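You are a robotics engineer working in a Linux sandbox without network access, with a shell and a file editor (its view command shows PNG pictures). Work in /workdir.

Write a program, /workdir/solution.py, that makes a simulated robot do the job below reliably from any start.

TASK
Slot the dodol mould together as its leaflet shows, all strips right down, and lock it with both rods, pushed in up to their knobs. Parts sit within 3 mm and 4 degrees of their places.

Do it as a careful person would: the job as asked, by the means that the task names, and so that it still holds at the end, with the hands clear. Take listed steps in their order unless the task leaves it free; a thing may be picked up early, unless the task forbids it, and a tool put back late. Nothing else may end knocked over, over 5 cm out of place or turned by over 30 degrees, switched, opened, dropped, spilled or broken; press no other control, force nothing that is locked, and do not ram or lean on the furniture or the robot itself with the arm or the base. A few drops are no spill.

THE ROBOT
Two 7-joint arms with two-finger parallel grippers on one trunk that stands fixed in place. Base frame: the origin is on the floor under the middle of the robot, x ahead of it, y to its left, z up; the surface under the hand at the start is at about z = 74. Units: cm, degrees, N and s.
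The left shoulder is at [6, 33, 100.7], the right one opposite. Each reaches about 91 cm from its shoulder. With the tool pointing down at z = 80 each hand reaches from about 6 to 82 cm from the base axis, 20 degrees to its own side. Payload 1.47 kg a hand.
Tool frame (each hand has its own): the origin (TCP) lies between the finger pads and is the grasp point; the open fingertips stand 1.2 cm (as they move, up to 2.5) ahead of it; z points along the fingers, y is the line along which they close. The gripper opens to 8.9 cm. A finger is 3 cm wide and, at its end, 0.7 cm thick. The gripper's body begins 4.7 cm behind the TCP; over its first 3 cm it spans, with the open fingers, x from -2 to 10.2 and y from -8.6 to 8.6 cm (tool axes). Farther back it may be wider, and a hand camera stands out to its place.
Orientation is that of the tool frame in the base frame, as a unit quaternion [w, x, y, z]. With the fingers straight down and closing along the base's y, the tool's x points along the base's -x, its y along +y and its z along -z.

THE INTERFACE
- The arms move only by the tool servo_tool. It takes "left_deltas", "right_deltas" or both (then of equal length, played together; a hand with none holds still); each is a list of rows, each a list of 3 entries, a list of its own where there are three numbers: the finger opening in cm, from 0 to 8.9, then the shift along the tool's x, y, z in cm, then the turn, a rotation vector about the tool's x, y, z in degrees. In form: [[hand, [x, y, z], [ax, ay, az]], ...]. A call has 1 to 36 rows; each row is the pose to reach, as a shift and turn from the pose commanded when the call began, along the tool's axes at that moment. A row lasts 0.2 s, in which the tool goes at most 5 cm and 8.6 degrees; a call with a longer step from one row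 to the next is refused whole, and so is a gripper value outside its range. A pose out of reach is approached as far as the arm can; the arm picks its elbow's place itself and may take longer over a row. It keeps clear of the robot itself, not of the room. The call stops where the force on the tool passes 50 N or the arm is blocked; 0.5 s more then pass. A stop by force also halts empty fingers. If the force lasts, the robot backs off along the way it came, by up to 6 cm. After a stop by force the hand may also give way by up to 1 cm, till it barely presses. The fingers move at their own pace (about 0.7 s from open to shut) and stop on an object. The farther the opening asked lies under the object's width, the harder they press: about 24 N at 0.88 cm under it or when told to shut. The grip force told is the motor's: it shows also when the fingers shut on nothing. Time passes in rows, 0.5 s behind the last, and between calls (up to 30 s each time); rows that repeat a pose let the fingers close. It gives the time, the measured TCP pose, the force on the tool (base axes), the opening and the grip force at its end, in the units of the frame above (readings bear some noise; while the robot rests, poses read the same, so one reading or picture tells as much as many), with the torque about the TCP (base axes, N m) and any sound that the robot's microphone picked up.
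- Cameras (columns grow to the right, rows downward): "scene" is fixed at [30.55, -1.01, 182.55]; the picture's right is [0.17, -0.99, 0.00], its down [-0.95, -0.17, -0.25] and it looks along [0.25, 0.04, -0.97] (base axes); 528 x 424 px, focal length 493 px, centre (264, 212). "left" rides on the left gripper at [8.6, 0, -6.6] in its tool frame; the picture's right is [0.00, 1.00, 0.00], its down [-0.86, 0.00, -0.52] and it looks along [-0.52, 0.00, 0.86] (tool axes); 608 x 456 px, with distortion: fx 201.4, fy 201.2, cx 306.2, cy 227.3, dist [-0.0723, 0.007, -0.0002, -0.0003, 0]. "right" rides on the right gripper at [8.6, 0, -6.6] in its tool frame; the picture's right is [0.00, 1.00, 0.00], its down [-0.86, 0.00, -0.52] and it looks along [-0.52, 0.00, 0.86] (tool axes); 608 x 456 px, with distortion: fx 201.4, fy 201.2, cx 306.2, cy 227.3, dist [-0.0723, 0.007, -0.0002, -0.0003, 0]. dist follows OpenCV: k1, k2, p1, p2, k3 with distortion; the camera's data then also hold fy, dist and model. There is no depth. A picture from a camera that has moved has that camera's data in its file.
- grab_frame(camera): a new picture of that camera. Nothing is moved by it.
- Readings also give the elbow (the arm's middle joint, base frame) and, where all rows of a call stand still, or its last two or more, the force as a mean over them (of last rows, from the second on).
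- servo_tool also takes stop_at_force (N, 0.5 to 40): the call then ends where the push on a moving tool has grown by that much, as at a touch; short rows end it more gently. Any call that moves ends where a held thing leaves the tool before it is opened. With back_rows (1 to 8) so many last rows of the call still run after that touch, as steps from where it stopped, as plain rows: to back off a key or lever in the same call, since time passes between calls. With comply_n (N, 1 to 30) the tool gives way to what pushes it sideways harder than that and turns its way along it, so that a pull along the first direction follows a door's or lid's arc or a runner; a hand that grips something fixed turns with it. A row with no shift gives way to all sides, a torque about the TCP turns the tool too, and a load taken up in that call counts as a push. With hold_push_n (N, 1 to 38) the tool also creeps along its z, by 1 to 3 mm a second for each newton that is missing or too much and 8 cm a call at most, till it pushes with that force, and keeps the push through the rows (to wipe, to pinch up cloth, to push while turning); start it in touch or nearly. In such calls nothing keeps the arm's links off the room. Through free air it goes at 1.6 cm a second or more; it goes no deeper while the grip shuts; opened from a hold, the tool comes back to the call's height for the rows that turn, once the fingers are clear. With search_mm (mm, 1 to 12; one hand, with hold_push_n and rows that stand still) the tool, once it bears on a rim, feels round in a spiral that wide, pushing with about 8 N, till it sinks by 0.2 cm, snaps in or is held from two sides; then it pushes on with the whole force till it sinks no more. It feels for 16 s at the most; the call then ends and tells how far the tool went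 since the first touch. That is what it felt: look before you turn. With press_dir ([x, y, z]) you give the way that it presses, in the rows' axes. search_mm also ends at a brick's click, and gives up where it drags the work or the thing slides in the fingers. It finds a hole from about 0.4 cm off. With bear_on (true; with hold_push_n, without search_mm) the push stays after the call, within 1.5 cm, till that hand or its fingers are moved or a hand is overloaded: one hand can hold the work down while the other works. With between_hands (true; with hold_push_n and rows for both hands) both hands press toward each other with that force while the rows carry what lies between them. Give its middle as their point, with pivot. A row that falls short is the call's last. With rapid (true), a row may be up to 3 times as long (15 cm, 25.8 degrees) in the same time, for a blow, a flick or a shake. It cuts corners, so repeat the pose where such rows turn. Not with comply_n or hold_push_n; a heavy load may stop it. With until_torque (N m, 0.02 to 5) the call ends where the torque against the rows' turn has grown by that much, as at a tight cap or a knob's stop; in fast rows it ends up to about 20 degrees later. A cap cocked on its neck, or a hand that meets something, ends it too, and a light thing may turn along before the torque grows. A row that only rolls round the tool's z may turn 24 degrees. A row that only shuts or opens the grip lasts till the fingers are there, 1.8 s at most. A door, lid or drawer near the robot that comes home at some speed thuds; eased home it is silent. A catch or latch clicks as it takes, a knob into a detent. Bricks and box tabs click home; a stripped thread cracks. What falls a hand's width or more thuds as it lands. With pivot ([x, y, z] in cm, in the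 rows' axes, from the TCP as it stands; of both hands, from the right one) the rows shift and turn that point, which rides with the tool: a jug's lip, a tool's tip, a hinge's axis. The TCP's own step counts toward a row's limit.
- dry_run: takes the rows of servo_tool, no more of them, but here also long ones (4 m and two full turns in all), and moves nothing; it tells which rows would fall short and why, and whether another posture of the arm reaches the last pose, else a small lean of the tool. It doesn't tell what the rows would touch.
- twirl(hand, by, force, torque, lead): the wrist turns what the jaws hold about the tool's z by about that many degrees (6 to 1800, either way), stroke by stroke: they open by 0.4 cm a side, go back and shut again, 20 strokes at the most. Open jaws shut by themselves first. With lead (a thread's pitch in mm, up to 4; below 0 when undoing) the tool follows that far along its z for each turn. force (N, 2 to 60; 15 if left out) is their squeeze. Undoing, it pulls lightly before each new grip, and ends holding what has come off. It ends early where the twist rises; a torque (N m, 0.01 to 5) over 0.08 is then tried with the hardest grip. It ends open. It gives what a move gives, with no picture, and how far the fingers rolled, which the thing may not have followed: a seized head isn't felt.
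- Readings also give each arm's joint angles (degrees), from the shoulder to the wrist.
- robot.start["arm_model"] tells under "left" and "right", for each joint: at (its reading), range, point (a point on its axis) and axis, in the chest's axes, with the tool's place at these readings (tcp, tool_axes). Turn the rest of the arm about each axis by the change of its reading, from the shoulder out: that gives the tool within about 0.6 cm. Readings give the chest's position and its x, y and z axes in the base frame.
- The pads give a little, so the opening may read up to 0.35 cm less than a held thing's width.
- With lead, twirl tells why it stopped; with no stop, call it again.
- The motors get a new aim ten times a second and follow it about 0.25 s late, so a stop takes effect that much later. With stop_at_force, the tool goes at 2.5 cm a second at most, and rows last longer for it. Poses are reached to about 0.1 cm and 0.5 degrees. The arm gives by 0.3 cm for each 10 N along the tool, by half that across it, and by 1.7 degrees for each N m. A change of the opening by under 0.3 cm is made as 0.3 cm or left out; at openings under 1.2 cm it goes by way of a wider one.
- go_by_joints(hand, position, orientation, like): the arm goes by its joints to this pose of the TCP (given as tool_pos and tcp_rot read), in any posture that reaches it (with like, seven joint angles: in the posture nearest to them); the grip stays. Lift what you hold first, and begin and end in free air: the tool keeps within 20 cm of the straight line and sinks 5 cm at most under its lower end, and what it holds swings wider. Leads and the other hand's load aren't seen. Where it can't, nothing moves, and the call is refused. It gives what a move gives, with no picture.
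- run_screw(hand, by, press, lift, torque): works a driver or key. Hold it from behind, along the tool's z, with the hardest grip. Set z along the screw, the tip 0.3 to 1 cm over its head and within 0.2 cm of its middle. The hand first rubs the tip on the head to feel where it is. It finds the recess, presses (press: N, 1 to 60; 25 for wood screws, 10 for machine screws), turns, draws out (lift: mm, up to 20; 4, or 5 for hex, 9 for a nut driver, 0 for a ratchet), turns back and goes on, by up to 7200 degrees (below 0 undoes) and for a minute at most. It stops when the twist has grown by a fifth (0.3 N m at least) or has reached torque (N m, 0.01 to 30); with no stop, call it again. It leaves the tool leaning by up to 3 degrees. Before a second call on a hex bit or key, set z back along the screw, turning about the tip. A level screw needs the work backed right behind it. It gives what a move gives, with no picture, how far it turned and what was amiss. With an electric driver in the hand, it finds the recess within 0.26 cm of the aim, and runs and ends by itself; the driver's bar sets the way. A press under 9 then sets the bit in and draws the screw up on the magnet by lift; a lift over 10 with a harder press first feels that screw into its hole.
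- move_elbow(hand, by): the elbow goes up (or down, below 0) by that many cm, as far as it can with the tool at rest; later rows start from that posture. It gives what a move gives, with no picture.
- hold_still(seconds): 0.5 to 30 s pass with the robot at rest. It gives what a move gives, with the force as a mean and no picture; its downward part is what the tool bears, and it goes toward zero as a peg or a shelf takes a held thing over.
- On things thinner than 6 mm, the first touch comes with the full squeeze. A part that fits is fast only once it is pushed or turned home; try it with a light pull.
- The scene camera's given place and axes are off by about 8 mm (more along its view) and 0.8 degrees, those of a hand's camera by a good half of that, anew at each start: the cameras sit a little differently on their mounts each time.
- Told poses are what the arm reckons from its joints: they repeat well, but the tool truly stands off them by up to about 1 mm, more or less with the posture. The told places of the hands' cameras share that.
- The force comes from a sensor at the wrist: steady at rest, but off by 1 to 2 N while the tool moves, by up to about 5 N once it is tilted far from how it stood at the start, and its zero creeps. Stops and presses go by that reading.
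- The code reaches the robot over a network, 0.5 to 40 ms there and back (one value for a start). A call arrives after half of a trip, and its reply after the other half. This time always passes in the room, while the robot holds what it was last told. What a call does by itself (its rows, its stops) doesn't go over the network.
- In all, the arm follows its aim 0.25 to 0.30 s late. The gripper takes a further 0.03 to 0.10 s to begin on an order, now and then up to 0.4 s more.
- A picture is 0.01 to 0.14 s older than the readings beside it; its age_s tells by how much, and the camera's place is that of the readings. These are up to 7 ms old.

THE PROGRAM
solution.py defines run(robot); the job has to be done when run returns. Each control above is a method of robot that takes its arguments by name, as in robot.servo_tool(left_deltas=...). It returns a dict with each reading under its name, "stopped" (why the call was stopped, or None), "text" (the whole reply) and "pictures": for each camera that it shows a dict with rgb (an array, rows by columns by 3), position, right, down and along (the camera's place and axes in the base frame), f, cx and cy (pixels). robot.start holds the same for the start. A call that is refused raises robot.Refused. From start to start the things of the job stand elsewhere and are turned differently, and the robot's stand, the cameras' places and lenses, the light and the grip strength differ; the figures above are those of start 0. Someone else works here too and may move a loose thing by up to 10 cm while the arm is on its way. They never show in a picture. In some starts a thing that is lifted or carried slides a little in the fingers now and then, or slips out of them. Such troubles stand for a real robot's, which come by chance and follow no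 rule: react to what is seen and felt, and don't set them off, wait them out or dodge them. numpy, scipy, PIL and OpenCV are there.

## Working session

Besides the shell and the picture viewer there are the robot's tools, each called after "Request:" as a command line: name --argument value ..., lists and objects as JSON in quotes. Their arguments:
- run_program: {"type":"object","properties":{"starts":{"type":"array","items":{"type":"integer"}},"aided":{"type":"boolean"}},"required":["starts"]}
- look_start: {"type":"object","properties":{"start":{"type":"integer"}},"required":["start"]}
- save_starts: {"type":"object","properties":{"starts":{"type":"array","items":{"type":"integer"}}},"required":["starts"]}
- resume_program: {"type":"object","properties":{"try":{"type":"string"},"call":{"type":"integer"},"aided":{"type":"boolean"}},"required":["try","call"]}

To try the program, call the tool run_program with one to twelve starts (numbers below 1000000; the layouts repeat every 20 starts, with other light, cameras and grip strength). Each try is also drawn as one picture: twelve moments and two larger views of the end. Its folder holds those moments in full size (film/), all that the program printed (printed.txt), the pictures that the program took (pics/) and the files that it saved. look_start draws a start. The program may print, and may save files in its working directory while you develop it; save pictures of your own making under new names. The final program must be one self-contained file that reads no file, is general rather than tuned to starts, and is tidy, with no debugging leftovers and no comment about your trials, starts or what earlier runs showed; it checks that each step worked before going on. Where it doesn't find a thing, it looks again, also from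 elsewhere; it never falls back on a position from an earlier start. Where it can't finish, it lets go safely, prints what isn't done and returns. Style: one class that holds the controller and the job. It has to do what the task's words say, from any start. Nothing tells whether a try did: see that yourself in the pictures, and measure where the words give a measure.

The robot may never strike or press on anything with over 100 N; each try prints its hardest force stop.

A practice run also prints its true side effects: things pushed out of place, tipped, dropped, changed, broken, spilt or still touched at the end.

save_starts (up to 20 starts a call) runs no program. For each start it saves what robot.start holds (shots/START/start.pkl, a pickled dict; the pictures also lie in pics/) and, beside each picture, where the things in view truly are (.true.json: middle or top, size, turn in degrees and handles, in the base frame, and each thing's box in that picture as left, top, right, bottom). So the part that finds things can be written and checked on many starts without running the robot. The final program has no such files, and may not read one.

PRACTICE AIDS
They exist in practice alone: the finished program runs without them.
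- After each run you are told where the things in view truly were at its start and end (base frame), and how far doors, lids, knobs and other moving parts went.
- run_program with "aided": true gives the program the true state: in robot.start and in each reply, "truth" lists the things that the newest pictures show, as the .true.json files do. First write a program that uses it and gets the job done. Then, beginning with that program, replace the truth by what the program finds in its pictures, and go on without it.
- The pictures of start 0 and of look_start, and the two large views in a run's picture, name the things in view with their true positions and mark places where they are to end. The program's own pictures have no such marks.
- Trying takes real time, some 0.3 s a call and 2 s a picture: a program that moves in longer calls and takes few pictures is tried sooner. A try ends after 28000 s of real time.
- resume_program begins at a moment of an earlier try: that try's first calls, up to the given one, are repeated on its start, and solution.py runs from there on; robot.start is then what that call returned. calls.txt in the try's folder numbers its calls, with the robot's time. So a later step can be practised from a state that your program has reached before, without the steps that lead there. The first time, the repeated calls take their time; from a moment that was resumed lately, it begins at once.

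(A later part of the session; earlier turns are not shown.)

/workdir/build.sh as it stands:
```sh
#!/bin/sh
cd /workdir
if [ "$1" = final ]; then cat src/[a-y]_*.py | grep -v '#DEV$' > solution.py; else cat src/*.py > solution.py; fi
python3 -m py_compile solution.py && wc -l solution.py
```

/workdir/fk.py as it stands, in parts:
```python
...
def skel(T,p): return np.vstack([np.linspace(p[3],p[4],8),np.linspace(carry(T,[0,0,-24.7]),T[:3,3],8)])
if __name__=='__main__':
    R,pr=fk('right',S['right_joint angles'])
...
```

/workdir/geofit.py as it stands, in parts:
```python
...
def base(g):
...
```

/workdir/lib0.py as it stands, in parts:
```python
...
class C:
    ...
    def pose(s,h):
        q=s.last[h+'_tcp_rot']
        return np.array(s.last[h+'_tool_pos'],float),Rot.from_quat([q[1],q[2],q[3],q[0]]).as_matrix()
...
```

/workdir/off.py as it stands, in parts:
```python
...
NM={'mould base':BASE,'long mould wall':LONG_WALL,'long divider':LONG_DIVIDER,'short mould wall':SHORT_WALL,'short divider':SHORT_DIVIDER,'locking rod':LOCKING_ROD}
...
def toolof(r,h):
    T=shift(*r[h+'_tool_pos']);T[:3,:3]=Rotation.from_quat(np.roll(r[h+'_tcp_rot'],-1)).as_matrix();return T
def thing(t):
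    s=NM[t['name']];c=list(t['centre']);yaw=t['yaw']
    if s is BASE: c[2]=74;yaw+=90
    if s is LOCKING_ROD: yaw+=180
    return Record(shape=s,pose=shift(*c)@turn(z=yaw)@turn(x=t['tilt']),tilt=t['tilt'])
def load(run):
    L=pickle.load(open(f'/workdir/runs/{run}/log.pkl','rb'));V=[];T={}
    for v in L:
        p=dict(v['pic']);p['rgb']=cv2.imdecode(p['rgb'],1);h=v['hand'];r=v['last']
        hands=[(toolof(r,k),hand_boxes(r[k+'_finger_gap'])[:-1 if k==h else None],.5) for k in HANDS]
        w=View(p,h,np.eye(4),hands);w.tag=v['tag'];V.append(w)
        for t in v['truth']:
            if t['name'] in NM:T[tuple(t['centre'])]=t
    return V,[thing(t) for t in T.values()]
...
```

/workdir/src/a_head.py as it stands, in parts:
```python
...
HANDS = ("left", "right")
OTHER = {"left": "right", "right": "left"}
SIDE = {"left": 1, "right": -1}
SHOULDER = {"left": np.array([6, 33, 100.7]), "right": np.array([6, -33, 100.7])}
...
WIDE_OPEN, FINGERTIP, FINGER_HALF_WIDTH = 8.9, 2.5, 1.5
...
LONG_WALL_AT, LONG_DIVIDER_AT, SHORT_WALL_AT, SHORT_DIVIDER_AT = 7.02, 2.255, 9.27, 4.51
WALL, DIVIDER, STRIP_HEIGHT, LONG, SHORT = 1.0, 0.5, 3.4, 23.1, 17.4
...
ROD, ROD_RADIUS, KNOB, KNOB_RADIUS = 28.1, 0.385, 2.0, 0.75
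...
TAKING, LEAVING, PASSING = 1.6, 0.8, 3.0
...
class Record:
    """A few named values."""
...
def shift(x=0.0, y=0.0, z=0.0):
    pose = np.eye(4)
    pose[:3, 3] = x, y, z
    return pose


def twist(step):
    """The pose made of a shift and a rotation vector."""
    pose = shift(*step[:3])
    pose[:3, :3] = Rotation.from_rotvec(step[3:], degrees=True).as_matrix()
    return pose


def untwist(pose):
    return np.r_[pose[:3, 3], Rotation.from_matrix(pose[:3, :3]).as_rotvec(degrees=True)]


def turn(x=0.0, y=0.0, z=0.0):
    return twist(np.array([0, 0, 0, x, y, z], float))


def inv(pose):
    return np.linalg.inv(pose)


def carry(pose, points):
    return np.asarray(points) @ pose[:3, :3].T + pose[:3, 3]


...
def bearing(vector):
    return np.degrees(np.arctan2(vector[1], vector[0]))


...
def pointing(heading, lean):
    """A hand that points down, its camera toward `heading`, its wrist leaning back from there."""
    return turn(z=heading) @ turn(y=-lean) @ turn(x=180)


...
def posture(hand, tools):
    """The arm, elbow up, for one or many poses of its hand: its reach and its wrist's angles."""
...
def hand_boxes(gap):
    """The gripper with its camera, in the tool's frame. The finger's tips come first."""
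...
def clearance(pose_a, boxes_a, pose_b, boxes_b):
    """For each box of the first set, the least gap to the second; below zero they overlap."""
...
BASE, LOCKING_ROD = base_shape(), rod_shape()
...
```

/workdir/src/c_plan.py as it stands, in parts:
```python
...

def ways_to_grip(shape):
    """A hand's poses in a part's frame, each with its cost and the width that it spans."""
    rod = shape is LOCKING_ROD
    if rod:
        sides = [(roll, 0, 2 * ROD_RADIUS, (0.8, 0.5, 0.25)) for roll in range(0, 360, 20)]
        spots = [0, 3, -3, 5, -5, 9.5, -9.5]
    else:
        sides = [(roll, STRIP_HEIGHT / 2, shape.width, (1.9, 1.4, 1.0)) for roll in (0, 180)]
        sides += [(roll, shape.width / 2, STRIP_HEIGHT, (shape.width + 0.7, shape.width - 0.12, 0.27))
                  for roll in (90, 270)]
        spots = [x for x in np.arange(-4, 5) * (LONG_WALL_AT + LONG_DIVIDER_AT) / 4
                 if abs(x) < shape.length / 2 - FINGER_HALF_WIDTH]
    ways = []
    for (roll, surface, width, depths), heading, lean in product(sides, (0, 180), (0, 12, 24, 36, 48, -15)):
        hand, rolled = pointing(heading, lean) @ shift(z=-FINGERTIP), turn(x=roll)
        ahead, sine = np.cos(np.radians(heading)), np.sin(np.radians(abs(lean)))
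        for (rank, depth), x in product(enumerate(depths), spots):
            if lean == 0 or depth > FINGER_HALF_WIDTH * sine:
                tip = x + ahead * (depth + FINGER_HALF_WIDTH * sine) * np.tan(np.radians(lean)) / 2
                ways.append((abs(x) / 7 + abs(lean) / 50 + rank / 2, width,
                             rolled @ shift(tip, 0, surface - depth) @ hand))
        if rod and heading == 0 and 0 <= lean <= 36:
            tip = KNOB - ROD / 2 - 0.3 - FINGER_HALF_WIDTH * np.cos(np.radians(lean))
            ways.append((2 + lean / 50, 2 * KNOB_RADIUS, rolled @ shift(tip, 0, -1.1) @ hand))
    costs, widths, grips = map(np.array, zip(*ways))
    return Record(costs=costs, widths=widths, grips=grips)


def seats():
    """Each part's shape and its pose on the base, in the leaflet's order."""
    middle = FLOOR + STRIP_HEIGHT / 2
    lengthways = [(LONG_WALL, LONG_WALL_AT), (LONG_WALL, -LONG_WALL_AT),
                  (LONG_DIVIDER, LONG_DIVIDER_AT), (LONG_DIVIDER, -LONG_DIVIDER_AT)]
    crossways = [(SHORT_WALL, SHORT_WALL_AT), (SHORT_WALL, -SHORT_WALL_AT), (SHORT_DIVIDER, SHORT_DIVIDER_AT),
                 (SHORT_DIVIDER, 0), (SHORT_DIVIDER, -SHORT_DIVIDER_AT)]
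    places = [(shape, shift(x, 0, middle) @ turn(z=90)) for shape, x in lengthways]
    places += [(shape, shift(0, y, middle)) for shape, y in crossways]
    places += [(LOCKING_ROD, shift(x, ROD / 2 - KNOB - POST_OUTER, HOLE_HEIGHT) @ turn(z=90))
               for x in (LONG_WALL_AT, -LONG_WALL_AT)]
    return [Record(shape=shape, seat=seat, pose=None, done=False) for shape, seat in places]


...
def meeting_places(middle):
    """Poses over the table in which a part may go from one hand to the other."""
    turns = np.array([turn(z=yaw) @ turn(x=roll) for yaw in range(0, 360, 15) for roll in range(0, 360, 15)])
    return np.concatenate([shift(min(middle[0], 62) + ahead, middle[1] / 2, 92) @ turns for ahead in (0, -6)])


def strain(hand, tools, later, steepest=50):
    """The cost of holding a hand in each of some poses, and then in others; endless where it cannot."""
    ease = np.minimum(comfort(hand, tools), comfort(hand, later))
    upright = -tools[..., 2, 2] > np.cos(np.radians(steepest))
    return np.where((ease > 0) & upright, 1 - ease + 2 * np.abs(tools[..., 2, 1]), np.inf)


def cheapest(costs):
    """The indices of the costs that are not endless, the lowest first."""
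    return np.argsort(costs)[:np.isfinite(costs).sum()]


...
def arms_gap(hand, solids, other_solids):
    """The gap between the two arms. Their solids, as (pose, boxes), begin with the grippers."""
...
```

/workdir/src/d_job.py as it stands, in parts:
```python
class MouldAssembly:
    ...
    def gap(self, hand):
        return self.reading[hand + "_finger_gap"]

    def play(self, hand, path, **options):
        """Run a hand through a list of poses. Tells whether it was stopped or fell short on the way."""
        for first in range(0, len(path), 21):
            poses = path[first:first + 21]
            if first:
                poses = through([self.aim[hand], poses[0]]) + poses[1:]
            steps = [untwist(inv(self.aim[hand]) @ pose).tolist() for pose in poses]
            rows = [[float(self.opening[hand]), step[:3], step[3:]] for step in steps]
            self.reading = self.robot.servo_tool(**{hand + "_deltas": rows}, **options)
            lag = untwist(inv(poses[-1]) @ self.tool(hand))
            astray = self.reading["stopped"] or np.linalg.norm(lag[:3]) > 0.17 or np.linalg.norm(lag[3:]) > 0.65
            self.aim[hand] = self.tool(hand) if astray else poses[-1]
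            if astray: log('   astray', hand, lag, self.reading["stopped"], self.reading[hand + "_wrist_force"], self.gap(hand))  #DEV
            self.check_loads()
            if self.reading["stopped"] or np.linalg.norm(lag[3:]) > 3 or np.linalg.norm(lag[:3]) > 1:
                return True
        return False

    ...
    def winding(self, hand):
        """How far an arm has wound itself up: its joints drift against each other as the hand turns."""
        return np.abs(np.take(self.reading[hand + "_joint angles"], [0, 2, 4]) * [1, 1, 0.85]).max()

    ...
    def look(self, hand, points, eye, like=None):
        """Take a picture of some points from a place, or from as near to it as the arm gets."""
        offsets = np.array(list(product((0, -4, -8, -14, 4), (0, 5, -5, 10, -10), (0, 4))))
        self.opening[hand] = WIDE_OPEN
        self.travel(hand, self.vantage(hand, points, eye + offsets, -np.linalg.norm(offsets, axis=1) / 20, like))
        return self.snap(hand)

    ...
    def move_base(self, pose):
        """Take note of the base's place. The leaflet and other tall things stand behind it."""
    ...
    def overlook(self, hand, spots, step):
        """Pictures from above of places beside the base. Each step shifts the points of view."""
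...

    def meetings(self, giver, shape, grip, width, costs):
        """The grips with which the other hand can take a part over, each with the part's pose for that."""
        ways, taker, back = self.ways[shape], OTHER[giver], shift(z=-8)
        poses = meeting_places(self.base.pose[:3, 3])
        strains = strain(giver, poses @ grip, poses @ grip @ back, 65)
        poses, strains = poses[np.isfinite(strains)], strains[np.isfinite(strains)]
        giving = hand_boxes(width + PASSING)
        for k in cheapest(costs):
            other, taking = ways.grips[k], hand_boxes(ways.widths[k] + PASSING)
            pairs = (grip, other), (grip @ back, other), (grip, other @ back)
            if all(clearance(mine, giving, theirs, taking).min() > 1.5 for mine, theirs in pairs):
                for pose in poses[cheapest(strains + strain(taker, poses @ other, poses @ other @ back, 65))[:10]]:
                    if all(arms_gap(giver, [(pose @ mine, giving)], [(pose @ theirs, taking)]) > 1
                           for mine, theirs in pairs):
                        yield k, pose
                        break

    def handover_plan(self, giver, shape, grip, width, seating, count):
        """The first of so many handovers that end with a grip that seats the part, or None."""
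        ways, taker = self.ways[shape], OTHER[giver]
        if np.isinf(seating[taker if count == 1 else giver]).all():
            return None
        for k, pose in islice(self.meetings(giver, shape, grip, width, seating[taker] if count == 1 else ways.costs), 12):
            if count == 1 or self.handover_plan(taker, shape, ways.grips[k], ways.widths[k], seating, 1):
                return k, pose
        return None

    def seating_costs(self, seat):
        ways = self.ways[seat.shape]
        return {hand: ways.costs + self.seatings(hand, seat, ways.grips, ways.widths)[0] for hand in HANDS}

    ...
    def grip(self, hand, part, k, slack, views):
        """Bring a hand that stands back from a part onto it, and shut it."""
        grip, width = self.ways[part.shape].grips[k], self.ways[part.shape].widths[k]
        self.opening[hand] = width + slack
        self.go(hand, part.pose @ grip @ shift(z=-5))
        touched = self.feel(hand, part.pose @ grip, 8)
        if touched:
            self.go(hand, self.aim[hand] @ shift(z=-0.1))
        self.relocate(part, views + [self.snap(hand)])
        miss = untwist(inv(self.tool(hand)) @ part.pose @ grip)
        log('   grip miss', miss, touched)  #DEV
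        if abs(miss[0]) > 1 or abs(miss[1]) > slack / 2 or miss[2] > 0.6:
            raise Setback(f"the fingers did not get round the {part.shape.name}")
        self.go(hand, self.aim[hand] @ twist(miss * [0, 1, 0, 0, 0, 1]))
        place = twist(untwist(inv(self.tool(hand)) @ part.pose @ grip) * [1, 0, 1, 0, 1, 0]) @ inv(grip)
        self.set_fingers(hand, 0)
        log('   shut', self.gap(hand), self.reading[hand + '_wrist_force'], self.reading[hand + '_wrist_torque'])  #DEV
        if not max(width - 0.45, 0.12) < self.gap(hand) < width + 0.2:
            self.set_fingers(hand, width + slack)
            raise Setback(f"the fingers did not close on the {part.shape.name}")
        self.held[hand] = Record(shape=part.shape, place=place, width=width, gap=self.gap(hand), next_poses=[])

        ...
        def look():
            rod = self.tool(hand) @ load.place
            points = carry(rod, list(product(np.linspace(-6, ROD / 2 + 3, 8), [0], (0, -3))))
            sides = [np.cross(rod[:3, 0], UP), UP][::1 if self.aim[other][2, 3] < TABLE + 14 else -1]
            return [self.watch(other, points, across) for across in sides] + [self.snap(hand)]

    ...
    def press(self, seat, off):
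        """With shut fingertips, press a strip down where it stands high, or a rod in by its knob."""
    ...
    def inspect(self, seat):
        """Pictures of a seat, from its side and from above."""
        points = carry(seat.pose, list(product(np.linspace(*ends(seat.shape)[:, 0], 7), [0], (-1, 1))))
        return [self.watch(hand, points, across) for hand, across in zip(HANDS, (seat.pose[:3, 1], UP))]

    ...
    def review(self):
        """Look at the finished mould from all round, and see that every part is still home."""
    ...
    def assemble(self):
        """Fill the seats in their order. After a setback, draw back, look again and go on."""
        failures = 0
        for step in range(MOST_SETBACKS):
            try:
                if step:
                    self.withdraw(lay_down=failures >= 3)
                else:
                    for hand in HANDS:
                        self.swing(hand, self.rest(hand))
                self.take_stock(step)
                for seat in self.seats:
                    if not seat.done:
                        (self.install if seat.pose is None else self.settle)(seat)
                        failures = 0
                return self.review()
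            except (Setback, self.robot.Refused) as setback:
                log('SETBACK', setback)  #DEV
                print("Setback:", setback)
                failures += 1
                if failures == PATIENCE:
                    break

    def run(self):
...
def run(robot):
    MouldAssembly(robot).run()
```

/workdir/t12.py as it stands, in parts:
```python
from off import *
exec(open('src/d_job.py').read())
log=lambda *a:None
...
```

```bash
cd /workdir && nproc && cat > kin.py <<'EOF'
# kinematic dry run of the whole job on the true layouts; args: starts (>=20: base displaced at random)
import os
os.environ['OMP_NUM_THREADS']=os.environ['OPENBLAS_NUM_THREADS']='1'
from off import *
import json
exec(open('src/d_job.py').read())
keep=report=log
class Refused(Exception):pass
class Fake:
    Refused=Refused
    def __init__(s,S):
        s.start=S;s.T={h:toolof(S,h) for h in HANDS};s.gap=dict.fromkeys(HANDS,8.9);s.t=0;s.width=dict.fromkeys(HANDS,0);s.reach=0;s.calls=0
    def read(s):
        r={'stopped':None,'time_s':s.t};s.calls+=1
        for h in HANDS:
            r[h+'_tool_pos']=s.T[h][:3,3];r[h+'_tcp_rot']=np.roll(Rotation.from_matrix(s.T[h][:3,:3]).as_quat(),1);r[h+'_finger_gap']=s.gap[h]
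            r[h+'_joint angles']=[0]*7;r[h+'_wrist_force']=r[h+'_wrist_torque']=0
        return r
    def servo_tool(s,**k):
        for h in HANDS:
            if h+'_deltas' in k:
                T0=prev=s.T[h];assert len(k[h+'_deltas'])<=36
                for g,a,b in k[h+'_deltas']:
                    T=T0@twist(np.r_[a,b]);d=untwist(inv(prev)@T);assert np.linalg.norm(d[:3])<=5 and np.linalg.norm(d[3:])<=8.6,d
                    prev=T;s.t+=.2;p=posture(h,T)
                    if p.reach>64.7 or p.bend<3 or abs(p.roll)>172 or p.reach<20: s.odd.add('%s %s%s%s'%(s.job.tag,'R%.0f'%p.reach if not 20<p.reach<64.7 else '','B' if p.bend<3 else '','roll' if abs(p.roll)>172 else ''))
                s.T[h]=T;s.gap[h]=max(g,s.width[h]) if g==0 else g;s.t+=.5
        return s.read()
    def go_by_joints(s,hand,position,orientation,like):
        s.T[hand]=toolof({'a_tool_pos':position,'a_tcp_rot':orientation},'a');return s.read()
class J(MouldAssembly):
    tag=''
    def snap(s,h):return None
    def relocate(s,p,v):pass
    def sight(s,h,v):pass
    def follow_base(s,v,t=()):pass
    def recover_base(s,v):pass
    def misfit(s,seat,v):return np.zeros((2,3))
    def find_base(s):
        s.base=Record(shape=BASE,pose=None);s.move_base(s.true_base);s.plate={1:1}
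        middle=s.base.pose[:3,3];outline = carry(s.base.pose, list(product((-8, 8), (-12, 12), [4])))
        for hand in HANDS:
            outward = bearing(middle - SHOULDER[hand])
            for roll, lean, eye in ((-70, 15, (-3, 6, 24)), (0, 30, (-6, 0, 22)), (70, 15, (0, -3, 24))):
                s.look(hand, outline, middle + np.multiply(eye, [1, SIDE[hand], 1]),pointing(outward + SIDE[hand] * roll, lean))
    def survey(s,step):
        for hand in HANDS: s.overlook(hand, ((8, 3), (22, -7), (35, 3), (49, -5)), step)
        if not step: s.loose=s.true_loose;s.move_base(s.later_base)
    def grip(s,hand,part,k,slack,views):
        w=s.ways[part.shape];s.robot.width[hand]=w.widths[k]
        s.out.append(('>' if slack==PASSING else ' ')+'%s(%.0f,%.0f)'%(hand[0].upper(),w.grips[k][0,3],np.degrees(np.arcsin(abs(w.grips[k][0,2])))))
        super().grip(hand,part,k,slack,views)
    def install(s,seat):
        s.tag='s%d'%s.seats.index(seat);super().install(seat)
        if os.environ.get('MORE'):
            s.inspect(seat);s.press(seat,np.array([[-.5,0,.3],[-.5,0,0]]))
def one(st):
    L=st%20
    S=pickle.load(open(f'shots/{L}/start.pkl','rb'));T={}
    for f in glob.glob(f'shots/{L}/pics/*.true.json'):
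        d=json.load(open(f));d=d['things'] if isinstance(d,dict) else d
        for t in d:
            if t['name'] in NM:T[tuple(t['centre'])]=t
    th=[thing(t) for t in T.values()]
    R=Fake(S);j=R.job=J(R);j.out=[];R.odd=set();B=[t for t in th if t.shape is BASE][0].pose
    if B[0,0]<0:B=B@turn(z=180)
    j.true_base=j.later_base=B;j.true_loose=[t for t in th if t.shape.colour]
    if st>=20:
        rng=np.random.default_rng(st);j.later_base=shift(rng.uniform(-8,4),rng.uniform(-4,4))@B@turn(z=rng.uniform(-10,10))
    msgs=[]
    global print
    P=print;print=lambda *a:msgs.append(j.tag+' '+' '.join(map(str,a)));t0=time.time()
    try:j.run()
    finally:print=P
    return '%d %s %.0f cpu%.0f t%.0f calls%d n%d %s\n     %s %s'%(st,j.base.pose[:2,3].round(),bearing(j.base.pose[:,0]),time.time()-t0,R.t,R.calls,len(th),''.join(j.out),[m for m in dict.fromkeys(msgs) if 'locked' not in m],sorted(R.odd)[:8])
if __name__=='__main__':
    from multiprocessing import Pool
    with Pool(os.cpu_count()) as p:
        for r in p.imap(one,[int(a) for a in sys.argv[1:]]):print(r,flush=True)
EOF
time timeout 570 python3 kin.py $(seq 0 19)
```

```text
2
0 [55.  8.] -6 cpu11 t594 calls251 n12  L(0,0) L(2,0)>R(-7,0) L(0,0) L(0,0) L(0,0) R(0,0) L(0,0) R(0,0) R(0,0) L(0,0)>R(-14,0) L(0,0)>R(-14,0)
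     [] []
1 [67.  2.] 2 cpu9 t568 calls237 n12  L(3,15) L(0,0) L(0,0) L(0,0) R(0,15) R(0,0) R(0,15) R(-0,12) R(0,0) L(0,0)>R(-14,0) L(0,0)>R(-14,0)
     [] []
2 [59.  3.] -3 cpu10 t561 calls239 n12  L(0,0) L(0,0) L(0,0) L(0,0) R(0,0) R(0,0) R(0,0) R(0,0) R(0,0) L(0,0)>R(-14,0) L(0,0)>R(-14,0)
     [] []
3 [57. -7.] -6 cpu11 t547 calls228 n12  L(0,15) L(0,0) L(0,15) L(0,0) R(0,0) R(-0,0) R(0,0) R(0,0) R(0,0) L(0,0)>R(-14,0) L(3,0)>R(-14,0)
     [] []
4 [65. -1.] 1 cpu10 t582 calls242 n12  L(3,15) L(0,0) L(0,0) L(0,0) R(-5,0) R(2,0)>L(-5,0) R(0,0) R(0,0) R(0,0) L(0,0)>R(-14,0) L(0,0)>R(-14,0)
     [] []
5 [60. 13.] 6 cpu10 t614 calls248 n12  L(0,0) L(0,0) L(0,0) L(0,0) L(0,0) R(0,0) L(0,0) L(-0,15) R(0,0) L(0,0)>R(-14,0) L(0,0)>R(-14,0)
     [] []
6 [62.  3.] 0 cpu10 t573 calls238 n12  L(0,15) L(0,0) L(0,0) L(0,0) R(-5,0) R(0,0) R(0,0) R(0,0) R(0,0) L(0,0)>R(-14,0) L(3,0)>R(-14,0)
     [] []
7 [52.  8.] 4 cpu12 t558 calls237 n12  L(0,0) L(0,0) L(0,0) L(0,0) R(0,0) R(0,0) R(0,0) R(0,0) R(0,0) L(0,0)>R(-14,0) L(0,0)>R(-14,0)
     [] ['s9 roll']
8 [68. -2.] 4 cpu9 t587 calls249 n12  L(0,0)>R(7,12)>L(-5,24) L(0,0) L(-0,12) L(0,0) R(-5,0) R(0,0) R(-0,12) R(-0,12) R(-0,12) L(0,0)>R(-14,0) L(0,0)>R(-14,0)
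     [] []
9 [58.  8.] -4 cpu10 t572 calls240 n12  L(0,0) L(-0,0) L(0,0) L(0,0) L(-0,15) R(0,0) R(0,0) R(0,0) R(0,0) L(0,0)>R(-14,0) L(0,0)>R(-14,0)
     [] []
10 [67.  3.] 4 cpu9 t601 calls245 n12  L(3,15) L(-9,0)>R(-0,0) L(0,0) L(0,0) R(0,15) R(0,0) R(0,15) R(-0,12) R(0,0) L(0,0)>R(-14,0) L(0,0)>R(-14,0)
     [] []
11 [49.  9.] 4 cpu39 t454 calls210 n12  L(0,0) L(0,15) L(0,0) L(0,15) L(0,0) L(-2,0)>R(5,0) L(0,0) R(0,0) R(0,0) L(0,0)>R(-14,0)
     ['s9 Setback: there is no room for the right arm to move', 's9 Not in place: rod, rod'] []
12 [56. 13.] 8 cpu12 t616 calls249 n12  L(0,0) L(0,0) L(0,0) L(0,0) L(0,0) R(0,0) L(0,0) R(0,0) R(0,0) L(0,0)>R(-14,0) L(0,0)>R(-14,0)
     [] []
13 [70. -2.] 6 cpu9 t631 calls264 n12  L(0,0)>R(7,15)>L(-5,36) L(0,0) L(-3,12) L(0,15) R(-5,0) R(0,0)>L(-5,15) R(-0,12) R(-0,12) R(-0,12) L(0,0)>R(-14,0) L(0,0)>R(-14,0)
     [] ['s4 R65', 's5 R65']
14 [65.  7.] 4 cpu9 t565 calls235 n12  L(0,0) L(0,0) L(0,0) L(0,0) R(0,15) R(0,0) R(-0,12) R(-0,12) R(0,0) L(0,0)>R(-14,0) L(0,0)>R(-14,0)
     [] []
15 [57. -2.] -7 cpu12 t554 calls230 n12  L(0,15) L(0,0) L(0,0) L(0,0) R(0,0) R(0,0) R(0,0) R(0,0) R(0,0) L(0,0)>R(-14,0) L(3,0)>R(-14,0)
     [] []
16 [59.  3.] 3 cpu11 t561 calls238 n12  L(0,0) L(0,0) L(0,0) L(0,0) R(0,0) R(0,0) R(0,0) R(0,0) R(0,0) L(0,0)>R(-14,0) L(0,0)>R(-14,0)
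     [] []
17 [69.  8.] 5 cpu10 t623 calls256 n12  L(-3,12) L(0,0) L(0,0) L(0,0) R(0,0)>L(7,12)>R(-5,15) R(-5,0) L(-5,12) R(-0,12) R(-0,12) L(0,0)>R(-14,0) L(0,0)>R(-14,0)
     [] []
18 [59.  8.] 2 cpu10 t590 calls245 n12  L(0,0) L(-0,0) L(0,0) L(0,0) R(-0,15) R(0,0) L(0,0) R(0,0) R(0,0) L(0,0)>R(-14,0) L(0,0)>R(-14,0)
     [] []
19 [60. 13.] 3 cpu10 t611 calls249 n12  L(0,0) L(0,0) L(0,0) L(0,0) L(-0,15) R(-0,0) L(0,0) L(-0,15) R(0,0) L(0,0)>R(-14,0) L(0,0)>R(-14,0)
     [] []
real	1m59.723s
user	3m51.306s
sys	0m2.317s
```

```bash
cd /workdir && python3 - <<'EOF'
def sub(path, old, new, count=1):
    s=open(path).read()
    assert s.count(old)>=1, (path, old)
    open(path,'w').write(s.replace(old,new,count))
A,B,C,D,Z='src/a_head.py','src/b_vision.py','src/c_plan.py','src/d_job.py','src/z_dev.py'
s=open(C).read()
a=s.index('def ways_to_grip');b=s.index('def seats')
s=s[:a]+'''def ways_to_grip(shape):
    """A hand's poses in a part's frame, each with its cost and the width that it spans.

    A strip is best taken at its middle. A rod is best taken nearer its tip, with the camera that
    way too, which leaves room for the other hand at the knob.
    """
    rod = shape is LOCKING_ROD
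    if rod:
        sides = [(roll, 0, 2 * ROD_RADIUS, (0.8, 0.5, 0.25)) for roll in range(0, 360, 20)]
        spots = [4.2, 2, 0, -2, -4.2, 10, -10]
    else:
        sides = [(roll, STRIP_HEIGHT / 2, shape.width, (1.9, 1.4, 1.0)) for roll in (0, 180)]
        sides += [(roll, shape.width / 2, STRIP_HEIGHT, (shape.width + 0.7, shape.width - 0.12, 0.27))
                  for roll in (90, 270)]
        spots = [x for x in np.arange(-4, 5) * (LONG_WALL_AT + LONG_DIVIDER_AT) / 4
                 if abs(x) < shape.length / 2 - FINGER_HALF_WIDTH]
    ways = []
    for (roll, surface, width, depths), heading, lean in product(sides, (0, 180), (0, 12, 24, 36, 48, -15)):
        hand, rolled = pointing(heading, lean) @ shift(z=-FINGERTIP), turn(x=roll)
        ahead, sine = np.cos(np.radians(heading)), np.sin(np.radians(abs(lean)))
        for (rank, depth), x in product(enumerate(depths), spots):
            if lean == 0 or depth > FINGER_HALF_WIDTH * sine:
                tip = x + ahead * (depth + FINGER_HALF_WIDTH * sine) * np.tan(np.radians(lean)) / 2
                awkward = abs(x - spots[0]) / 7 + heading / 400 if rod else abs(x) / 7
                ways.append((awkward + abs(lean) / 50 + rank / 2, width, rolled @ shift(tip, 0, surface - depth) @ hand))
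        if rod and heading == 0 and 0 <= lean <= 36:
            tip = KNOB - ROD / 2 - 0.3 - FINGER_HALF_WIDTH * np.cos(np.radians(lean))
            ways.append((2 + lean / 50, 2 * KNOB_RADIUS, rolled @ shift(tip, 0, -1.1) @ hand))
    costs, widths, grips = map(np.array, zip(*ways))
    return Record(costs=costs, widths=widths, grips=grips)


'''+s[b:]
open(C,'w').write(s)
s=open(D).read()
a=s.index('    def meetings');b=s.index('    def seating_costs')
s=s[:a]+'''    def meetings(self, giver, shape, grip, width, costs):
        """The grips with which the other hand can take a part over: their cost, number and the part's pose."""
        ways, taker, back = self.ways[shape], OTHER[giver], shift(z=-8)
        poses = meeting_places(self.base.pose[:3, 3])
        strains = strain(giver, poses @ grip, poses @ grip @ back, 65)
        poses, strains = poses[np.isfinite(strains)], strains[np.isfinite(strains)]
        giving = hand_boxes(width + PASSING)
        for k in cheapest(costs):
            other, taking = ways.grips[k], hand_boxes(ways.widths[k] + PASSING)
            pairs = (grip, other), (grip @ back, other), (grip, other @ back)
            if all(clearance(mine, giving, theirs, taking).min() > 1.3 for mine, theirs in pairs):
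                both = strains + strain(taker, poses @ other, poses @ other @ back, 65)
                for n in cheapest(both)[:10]:
                    if all(arms_gap(giver, [(poses[n] @ mine, giving)], [(poses[n] @ theirs, taking)]) > 1
                           for mine, theirs in pairs):
                        yield costs[k] + both[n], k, poses[n]
                        break

    def handover_plan(self, giver, shape, grip, width, seating, count):
        """The first of so many handovers that end with a grip that seats the part, or None."""
        ways, taker = self.ways[shape], OTHER[giver]
        if np.isinf(seating[taker if count == 1 else giver]).all():
            return None
        meetings = self.meetings(giver, shape, grip, width, seating[taker] if count == 1 else ways.costs)
        for _, k, pose in sorted(islice(meetings, 40 if count == 1 else 12)):
            if count == 1 or self.handover_plan(taker, shape, ways.grips[k], ways.widths[k], seating, 1):
                return k, pose
        return None

'''+s[b:]
open(D,'w').write(s)
sub('kin.py',"        super().grip(hand,part,k,slack,views)","        if slack==PASSING: s.out.append('[%.0f,%.0f]'%tuple(np.degrees(np.arccos(-s.aim[h][2,2])) for h in (OTHER[hand],hand)))\n        super().grip(hand,part,k,slack,views)")
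EOF
time MORE=1 timeout 570 python3 kin.py $(seq 0 19) | grep -v '^     \[\] \[\]'
```

```text
0 [55.  8.] -6 cpu14 t812 calls321 n12  L(0,0) L(2,0)>R(-5,0)[30,60] L(0,0) L(0,0) L(0,0) R(0,0) L(0,0) R(0,0) R(0,0) L(4,0)>R(-14,12)[0,12] L(4,0)>R(-14,12)[0,12]
1 [67.  2.] 2 cpu13 t780 calls313 n12  L(3,15) L(0,0) L(0,0) L(0,0) R(0,15) R(0,0) R(0,15) R(-0,12) R(0,0) L(4,0)>R(-14,12)[0,12] L(4,0)>R(-14,12)[0,12]
2 [59.  3.] -3 cpu13 t746 calls304 n12  L(0,0) L(0,0) L(0,0) L(0,0) R(0,0) R(0,0) R(0,0) R(0,0) R(0,0) L(4,0)>R(-14,12)[0,12] L(4,0)>R(-14,12)[0,12]
3 [57. -7.] -6 cpu14 t712 calls295 n12  L(0,15) L(0,0) L(0,15) L(0,0) R(0,0) R(-0,0) R(0,0) R(0,0) R(0,0) L(4,0)>R(-14,12)[0,12] L(4,0)>R(-14,12)[0,12]
4 [65. -1.] 1 cpu13 t782 calls316 n12  L(3,15) L(0,0) L(0,0) L(0,0) R(-5,0) R(2,0)>L(-5,0)[60,30] R(0,0) R(0,0) R(0,0) L(4,0)>R(-14,12)[0,12] L(4,0)>R(-14,12)[0,12]
5 [60. 13.] 6 cpu13 t787 calls313 n12  L(0,0) L(0,0) L(0,0) L(0,0) L(0,0) R(0,0) L(0,0) L(-0,15) R(0,0) L(4,0)>R(-14,12)[0,12] L(4,0)>R(-14,12)[0,12]
6 [62.  3.] 0 cpu13 t742 calls302 n12  L(0,15) L(0,0) L(0,0) L(0,0) R(-5,0) R(0,0) R(0,0) R(0,0) R(0,0) L(4,0)>R(-14,12)[0,12] L(4,0)>R(-14,12)[0,12]
7 [52.  8.] 4 cpu15 t784 calls310 n12  L(0,0) L(0,0) L(0,0) L(0,0) R(0,0) R(0,0) R(0,0) R(0,0) R(0,0) L(4,0)>R(-14,12)[0,12] L(0,0)>R(-15,36)[0,36]
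8 [68. -2.] 4 cpu13 t771 calls318 n12  L(0,0)>R(7,0)[60,30]>L(-0,36)[45,55] L(0,0) L(-0,12) L(0,0) R(-5,0) R(0,0) R(-0,12) R(-0,12) R(-0,12) L(4,0)>R(-14,12)[0,12] L(0,0)>R(-15,36)[0,36]
9 [58.  8.] -4 cpu15 t800 calls315 n12  L(0,0) L(-0,0) L(0,0) L(0,0) L(-0,15) R(0,0) R(0,0) R(0,0) R(0,0) L(4,0)>R(-14,12)[0,12] L(4,0)>R(-14,12)[0,12]
10 [67.  3.] 4 cpu13 t806 calls322 n12  L(3,15) L(-9,0)>R(0,15)[30,61] L(0,0) L(0,0) R(0,15) R(0,0) R(0,15) R(-0,12) R(0,0) L(4,0)>R(-14,12)[0,12] L(4,0)>R(-14,12)[0,12]
11 [49.  9.] 4 cpu17 t805 calls321 n12  L(0,0) L(0,15) L(0,0) L(0,15) L(0,0) L(0,0)>R(5,15)[30,61] L(0,0) R(0,0) R(0,0) L(4,0)>R(-14,12)[0,12] L(4,0)>R(-14,12)[0,12]
12 [56. 13.] 8 cpu13 t793 calls310 n12  L(0,0) L(0,0) L(0,0) L(0,0) L(0,0) R(0,0) L(0,0) R(0,0) R(0,0) L(4,0)>R(-14,12)[0,12] L(4,0)>R(-14,12)[0,12]
13 [70. -2.] 6 cpu12 t812 calls331 n12  L(0,0)>R(7,0)[60,30]>L(-5,36)[45,55] L(0,0) L(-3,12) L(0,15) R(-5,0) R(0,0)>L(-5,15)[60,33] R(-0,12) R(-0,12) R(-0,12) L(4,0)>R(-14,12)[0,12] L(4,0)>R(-14,12)[0,12]
     [] ['s4 R65']
14 [65.  7.] 4 cpu12 t766 calls304 n12  L(0,0) L(0,0) L(0,0) L(0,0) R(0,15) R(0,0) R(-0,12) R(-0,12) R(0,0) L(4,0)>R(-14,12)[0,12] L(4,0)>R(-14,12)[0,12]
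15 [57. -2.] -7 cpu14 t762 calls307 n12  L(0,15) L(0,0) L(0,0) L(0,0) R(0,0) R(0,0) R(0,0) R(0,0) R(0,0) L(4,0)>R(-14,12)[0,12] L(4,0)>R(-14,12)[0,12]
16 [59.  3.] 3 cpu13 t783 calls314 n12  L(0,0) L(0,0) L(0,0) L(0,0) R(0,0) R(0,0) R(0,0) R(0,0) R(0,0) L(4,0)>R(-14,12)[0,12] L(4,0)>R(-14,12)[0,12]
17 [69.  8.] 5 cpu15 t806 calls323 n12  L(-3,12) L(0,0) L(0,0) L(0,0) R(0,0)>L(7,0)[60,30]>R(-5,15)[30,61] R(-5,0) L(-5,12) R(-0,12) R(-0,12) L(4,0)>R(-14,12)[0,12] L(2,0)>R(-15,24)[0,24]
18 [59.  8.] 2 cpu16 t794 calls316 n12  L(0,0) L(-0,0) L(0,0) L(0,0) R(-0,15) R(0,0) L(0,0) R(0,0) R(0,0) L(4,0)>R(-14,12)[0,12] L(4,0)>R(-14,12)[0,12]
19 [60. 13.] 3 cpu13 t802 calls316 n12  L(0,0) L(0,0) L(0,0) L(0,0) L(-0,15) R(-0,0) L(0,0) L(-0,15) R(0,0) L(4,0)>R(-14,12)[0,12] L(4,0)>R(-14,12)[0,12]
real	2m23.255s
user	4m26.887s
sys	0m4.332s
```

```bash
cd /workdir && python3 - <<'EOF'
import json,glob
for L in (7,8,17,3):
    T={}
    for f in glob.glob(f'shots/{L}/pics/*.true.json'):
        d=json.load(open(f));d=d['things'] if isinstance(d,dict) else d
        for t in d:
            if 'rod' in t['name'] or 'long' in t['name']:T[tuple(t['centre'])]=t
    print(L,[(t['name'],t['centre'],t['yaw'],t['tilt']) for t in sorted(T.values(),key=lambda t:t['centre'][1])])
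EOF
```

```text
7 [('locking rod', [53.5, 27.2, 75.6], -176.0, 0), ('locking rod', [53.2, 30.9, 75.6], -176.0, 0), ('long divider', [52.8, 35.2, 76.9], 4.0, 0), ('mould rod board', [52.6, 37.7, 75.1], -86.0, 0), ('long mould wall', [52.5, 39.2, 76.9], 4.0, 0), ('long mould wall', [52.2, 43.6, 76.9], 4.0, 0), ('long divider', [51.9, 48.1, 76.9], 4.0, 0)]
8 [('locking rod', [69.9, 17.8, 75.6], -176.0, 0), ('locking rod', [69.7, 21.5, 75.6], -176.0, 0), ('long divider', [69.4, 25.8, 76.9], 4.0, 0), ('mould rod board', [69.2, 28.2, 75.1], -86.0, 0), ('long mould wall', [69.1, 29.7, 76.9], 4.0, 0), ('long mould wall', [68.9, 34.2, 76.9], 4.0, 0), ('long divider', [68.6, 38.7, 76.9], 4.0, 0)]
17 [('locking rod', [69.1, 26.9, 75.6], -180.0, 0), ('locking rod', [69.1, 30.6, 75.6], -180.0, 0), ('long divider', [69.0, 34.9, 76.9], 0.0, 0), ('long mould wall', [69.0, 38.9, 76.9], 0.0, 0), ('long mould wall', [69.0, 43.4, 76.9], 0.0, 0), ('long divider', [69.0, 47.9, 76.9], 0.0, 0)]
3 [('locking rod', [51.8, 12.2, 75.6], -178.0, 0), ('locking rod', [51.7, 15.9, 75.6], -178.0, 0), ('long divider', [51.5, 20.2, 76.9], 2.0, 0), ('mould rod board', [51.4, 22.7, 75.1], -88.0, 0), ('long mould wall', [51.4, 24.2, 76.9], 2.0, 0), ('long mould wall', [51.2, 28.7, 76.9], 2.0, 0), ('long divider', [51.1, 33.2, 76.9], 2.0, 0)]
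```

```bash
cd /workdir && cat > t14.py <<'EOF'
import kin
from kin import *
old=kin.J.pick_plan
def pp(s,seat,seating):
    r=old(s,seat,seating)
    if seat.shape is LOCKING_ROD:
        w=s.ways[seat.shape];sys.stdout.write(str((r[0].pose[:3,3],w.costs[r[2]],w.grips[r[2]][:3,3],np.array(s.tried)[-6:]))+'\n')
    return r
kin.J.pick_plan=pp
print(one(8))
EOF
python3 t14.py
```

```text
(array([69.7, 21.5, 75.6]), np.float64(0.0), array([4.2, 0. , 1.7]), array([[ 68.6 ,  38.7 ,  79.2 ],
       [ 63.16, -37.4 ,  79.7 ],
       [ 61.5 , -48.4 ,  78.5 ],
       [ 67.62, -23.6 ,  79.15],
       [ 67.52, -42.  ,  79.15],
       [ 67.62, -32.8 ,  79.15]]))
(array([69.9, 17.8, 75.6]), np.float64(0.6), array([0. , 0. , 1.7]), array([[ 63.16, -37.4 ,  79.7 ],
       [ 61.5 , -48.4 ,  78.5 ],
       [ 67.62, -23.6 ,  79.15],
       [ 67.52, -42.  ,  79.15],
       [ 67.62, -32.8 ,  79.15],
       [ 73.89,  21.79,  77.3 ]]))
8 [68. -2.] 4 cpu10 t590 calls248 n12  L(0,0)>R(7,0)[60,30]>L(-0,36)[45,55] L(0,0) L(-0,12) L(0,0) R(-5,0) R(0,0) R(-0,12) R(-0,12) R(-0,12) L(4,0)>R(-14,12)[0,12] L(0,0)>R(-15,36)[0,36]
     [] []
```

```bash
cd /workdir && python3 - <<'EOF'
s=open('src/d_job.py').read()
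s=s.replace('''                        failures = 0
                return self.review()''','''                        failures, self.tried = 0, []
                return self.review()''')
open('src/d_job.py','w').write(s)
EOF
./build.sh
```

```text
1569 solution.py
```

Request:
run_program --starts '[20,24,28,31]' --aided true

```text
start 20: the program ran to its end; ended at 594 s after 209 calls; force stops 0; side effects: none; picture: runs/017_start20/film.png
truly, at the start (base frame, cm): mould base middle [55.4, 7.8, 77.5], turned -96.0 degrees; long divider middle [54.1, 48.4, 76.9], turned -2.0 degrees; long mould wall middle [54.9, 53.0, 74.5], turned 1.0 degrees; long mould wall middle [53.8, 39.4, 76.9], turned -2.0 degrees; long divider middle [53.7, 35.4, 76.9], turned -2.0 degrees; short divider middle [53.6, -13.1, 76.9], turned 6.0 degrees; short mould wall middle [54.1, -17.7, 76.9], turned 6.0 degrees; short divider middle [54.6, -22.2, 76.9], turned 6.0 degrees; short mould wall middle [55.1, -26.8, 76.9], turned 6.0 degrees; short divider middle [55.7, -31.4, 76.9], turned 6.0 degrees; locking rod middle [53.6, 31.1, 75.6], turned 178.0 degrees; locking rod middle [53.5, 27.4, 75.6], turned 178.0 degrees; mould strip board middle [54.6, -22.2, 75.1], turned -84.0 degrees; mould rod board middle [53.8, 37.9, 75.1], turned -92.0 degrees
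truly, at the end (base frame, cm): mould base middle [55.4, 7.8, 77.5], turned -96.0 degrees; long divider middle [54.3, 48.8, 76.9], turned -1.0 degrees; long mould wall middle [55.1, 52.6, 74.5], turned -1.0 degrees; long mould wall middle [62.4, 7.1, 77.5], turned -96.0 degrees; long divider middle [54.0, 35.9, 76.9], turned -1.0 degrees; short divider middle [53.6, -13.1, 76.9], turned 6.0 degrees; short mould wall middle [54.1, -17.7, 76.9], turned 6.0 degrees; short divider middle [54.6, -22.2, 76.9], turned 6.0 degrees; short mould wall middle [55.1, -26.8, 76.9], turned 6.0 degrees; short divider middle [55.7, -31.4, 76.9], turned 6.0 degrees; locking rod middle [53.9, 31.7, 75.6], turned 179.0 degrees; locking rod middle [53.8, 28.0, 75.6], turned 179.0 degrees; mould rod board middle [54.0, 38.4, 75.1], turned -91.0 degrees; stirrer pan middle [73.0, -51.5, 77.6], turned -90.0 degrees; mould strip board middle [54.6, -22.2, 75.1], turned -84.0 degrees; blue syrup pan middle [74.0, 68.0, 77.7], turned 0.0 degrees
Setback: the fingers did not close on the long wall
Setback: no long wall can be gripped where it lies
Setback: no long wall can be gripped where it lies
Setback: no long wall can be gripped where it lies
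Setback: no long wall can be gripped where it lies
Setback: no long wall can be gripped where it lies
Setback: no long wall can be gripped where it lies
Not in place: long wall, long divider, long divider, short wall, short wall, short divider, short divider, short divider, rod, rod

start 24: the program ran to its end; ended at 1206 s after 631 calls; force stops 0; side effects: none; picture: runs/017_start24/film.png
truly, at the start (base frame, cm): mould base middle [65.2, -1.4, 77.5], turned -89.0 degrees; long divider middle [64.2, 38.0, 76.9], turned -1.0 degrees; long mould wall middle [64.2, 33.5, 76.9], turned -1.0 degrees; long mould wall middle [64.1, 29.0, 76.9], turned -1.0 degrees; long divider middle [64.1, 25.0, 76.9], turned -1.0 degrees; short divider middle [63.6, -22.8, 76.9], turned -1.0 degrees; short mould wall middle [55.1, -17.6, 74.5], turned -180.0 degrees; short divider middle [63.5, -32.0, 76.9], turned -1.0 degrees; short mould wall middle [58.6, -47.5, 75.7], turned 5.0 degrees; short divider middle [63.4, -41.2, 76.9], turned -1.0 degrees; locking rod middle [64.1, 20.7, 75.6], turned 179.0 degrees; locking rod middle [64.1, 17.0, 75.6], turned 179.0 degrees; mould strip board middle [63.5, -32.0, 75.1], turned -91.0 degrees; mould rod board middle [64.1, 27.5, 75.1], turned -91.0 degrees
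truly, at the end (base frame, cm): mould base middle [65.2, -1.4, 77.5], turned -89.0 degrees; long divider middle [62.9, -1.4, 77.5], turned -89.0 degrees; long mould wall middle [72.2, -1.3, 77.5], turned 91.0 degrees; long mould wall middle [58.2, -1.5, 77.5], turned -89.0 degrees; long divider middle [67.4, -1.4, 77.5], turned -89.0 degrees; short divider middle [65.3, -5.9, 77.5], turned 0.0 degrees; short mould wall middle [65.3, -10.7, 77.5], turned 1.0 degrees; short divider middle [65.1, 3.1, 77.5], turned 1.0 degrees; short mould wall middle [65.1, 7.8, 77.5], turned 1.0 degrees; short divider middle [65.2, -1.4, 77.5], turned 1.0 degrees; locking rod middle [72.1, -2.5, 79.6], turned -89.0 degrees; locking rod middle [58.2, -2.6, 79.6], turned -90.0 degrees; mould strip board middle [63.4, -32.0, 75.1], turned -91.0 degrees; mould rod board middle [64.1, 27.5, 75.1], turned -91.0 degrees; blue syrup pan middle [84.0, 58.0, 77.7], turned 0.0 degrees; stirrer pan middle [83.0, -61.5, 77.6], turned -90.0 degrees
Setback: the left hand was stopped: None
Setback: the right hand was stopped: None
Setback: the right hand was stopped: None
Setback: the right hand was stopped: None
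Setback: the right hand was stopped: None
Setback: the right hand was stopped: None
Setback: the right hand was stopped: None
Not in place: long wall, long wall

start 28: the program ran to its end; ended at 728 s after 413 calls; force stops 0; side effects: none; picture: runs/017_start28/film.png
truly, at the start (base frame, cm): mould base middle [68.5, -1.9, 77.5], turned -86.0 degrees; long divider middle [68.6, 38.8, 76.9], turned 4.0 degrees; long mould wall middle [68.9, 34.3, 76.9], turned 4.0 degrees; long mould wall middle [69.1, 29.8, 76.9], turned 4.0 degrees; long divider middle [69.4, 25.8, 76.9], turned 4.0 degrees; short divider middle [67.9, -23.6, 76.9], turned 0.0 degrees; short mould wall middle [61.5, -48.4, 75.7], turned -25.0 degrees; short divider middle [67.9, -32.8, 76.9], turned 0.0 degrees; short mould wall middle [67.9, -37.4, 76.9], turned 0.0 degrees; short divider middle [67.9, -42.0, 76.9], turned 0.0 degrees; locking rod middle [69.7, 21.5, 75.6], turned -176.0 degrees; locking rod middle [69.9, 17.8, 75.6], turned -176.0 degrees; mould strip board middle [67.9, -32.8, 75.1], turned -90.0 degrees
truly, at the end (base frame, cm): mould base middle [68.5, -1.9, 77.5], turned -86.0 degrees; long divider middle [66.3, -2.0, 77.5], turned 94.0 degrees; long mould wall middle [75.5, -1.3, 77.5], turned -86.0 degrees; long mould wall middle [61.6, -2.4, 77.5], turned -86.0 degrees; long divider middle [70.8, -1.7, 77.5], turned -86.0 degrees; short divider middle [68.2, 2.6, 77.5], turned 4.0 degrees; short mould wall middle [69.2, -11.1, 77.5], turned 5.0 degrees; short divider middle [68.9, -6.3, 77.5], turned 4.0 degrees; short mould wall middle [67.9, 7.4, 77.5], turned 4.0 degrees; short divider middle [68.6, -1.8, 77.5], turned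 4.0 degrees; locking rod middle [61.7, -3.5, 79.6], turned -86.0 degrees; locking rod middle [75.7, -2.5, 79.6], turned -86.0 degrees; mould strip board middle [67.9, -32.8, 75.1], turned -90.0 degrees; mould rod board middle [69.2, 28.2, 75.1], turned -86.0 degrees; blue syrup pan middle [89.0, 58.0, 77.7], turned 0.0 degrees; stirrer pan middle [88.0, -61.5, 77.6], turned -90.0 degrees
The mould is slotted together and locked.

start 31: the program ran to its end; ended at 953 s after 396 calls; force stops 0; side effects: none; picture: runs/017_start31/film.png
truly, at the start (base frame, cm): mould base middle [49.2, 8.8, 77.5], turned -86.0 degrees; long divider middle [44.2, 48.7, 76.9], turned 0.0 degrees; long mould wall middle [46.4, 52.1, 75.7], turned 3.0 degrees; long mould wall middle [44.3, 39.7, 76.9], turned 0.0 degrees; long divider middle [44.3, 35.7, 76.9], turned 0.0 degrees; short divider middle [44.9, -13.5, 76.9], turned 11.0 degrees; short mould wall middle [45.8, -18.0, 76.9], turned 11.0 degrees; short divider middle [46.7, -22.5, 76.9], turned 11.0 degrees; short mould wall middle [33.9, -25.6, 74.5], turned -78.0 degrees; short divider middle [48.5, -31.5, 76.9], turned 11.0 degrees; locking rod middle [44.4, 31.4, 75.6], turned -180.0 degrees; locking rod middle [44.4, 27.7, 75.6], turned -180.0 degrees; mould strip board middle [46.7, -22.5, 75.1], turned -79.0 degrees; mould rod board middle [44.3, 38.2, 75.1], turned -89.0 degrees; mould leaflet middle [82.2, 7.8, 87.3], turned -74.0 degrees
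truly, at the end (base frame, cm): mould base middle [40.8, 8.8, 77.5], turned -90.0 degrees; long divider middle [38.2, 39.8, 76.9], turned 0.0 degrees; long mould wall middle [47.8, 8.8, 77.5], turned -90.0 degrees; long mould wall middle [33.9, 8.7, 77.5], turned -90.0 degrees; long divider middle [43.1, 8.8, 77.5], turned -90.0 degrees; short divider middle [44.9, -13.5, 76.9], turned 11.0 degrees; short mould wall middle [45.8, -18.0, 76.9], turned 11.0 degrees; short divider middle [46.7, -22.5, 76.9], turned 11.0 degrees; short mould wall middle [33.9, -25.6, 74.5], turned -78.0 degrees; short divider middle [48.5, -31.5, 76.9], turned 11.0 degrees; locking rod middle [44.4, 31.4, 75.6], turned -180.0 degrees; locking rod middle [44.4, 27.7, 75.6], turned -180.0 degrees; stirrer pan middle [68.0, -51.5, 77.6], turned -90.0 degrees; mould rod board middle [44.3, 38.2, 75.1], turned -89.0 degrees; blue syrup pan middle [69.0, 68.0, 77.7], turned 0.0 degrees; mould strip board middle [46.7, -22.5, 75.1], turned -79.0 degrees
Setback: the cameras did not see the base well enough
Setback: the long divider is not seen in the fingers
Setback: the long divider is not seen in the fingers
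Setback: the long divider is not seen in the fingers
Setback: the long divider is not seen in the fingers
Setback: the long divider is not seen in the fingers
Setback: the long divider is not seen in the fingers
Setback: the long divider is not seen in the fingers
Setback: the long divider is not seen in the fingers
Setback: the long divider is not seen in the fingers
Not in place: long divider, short wall, short wall, short divider, short divider, short divider, rod, rod
```

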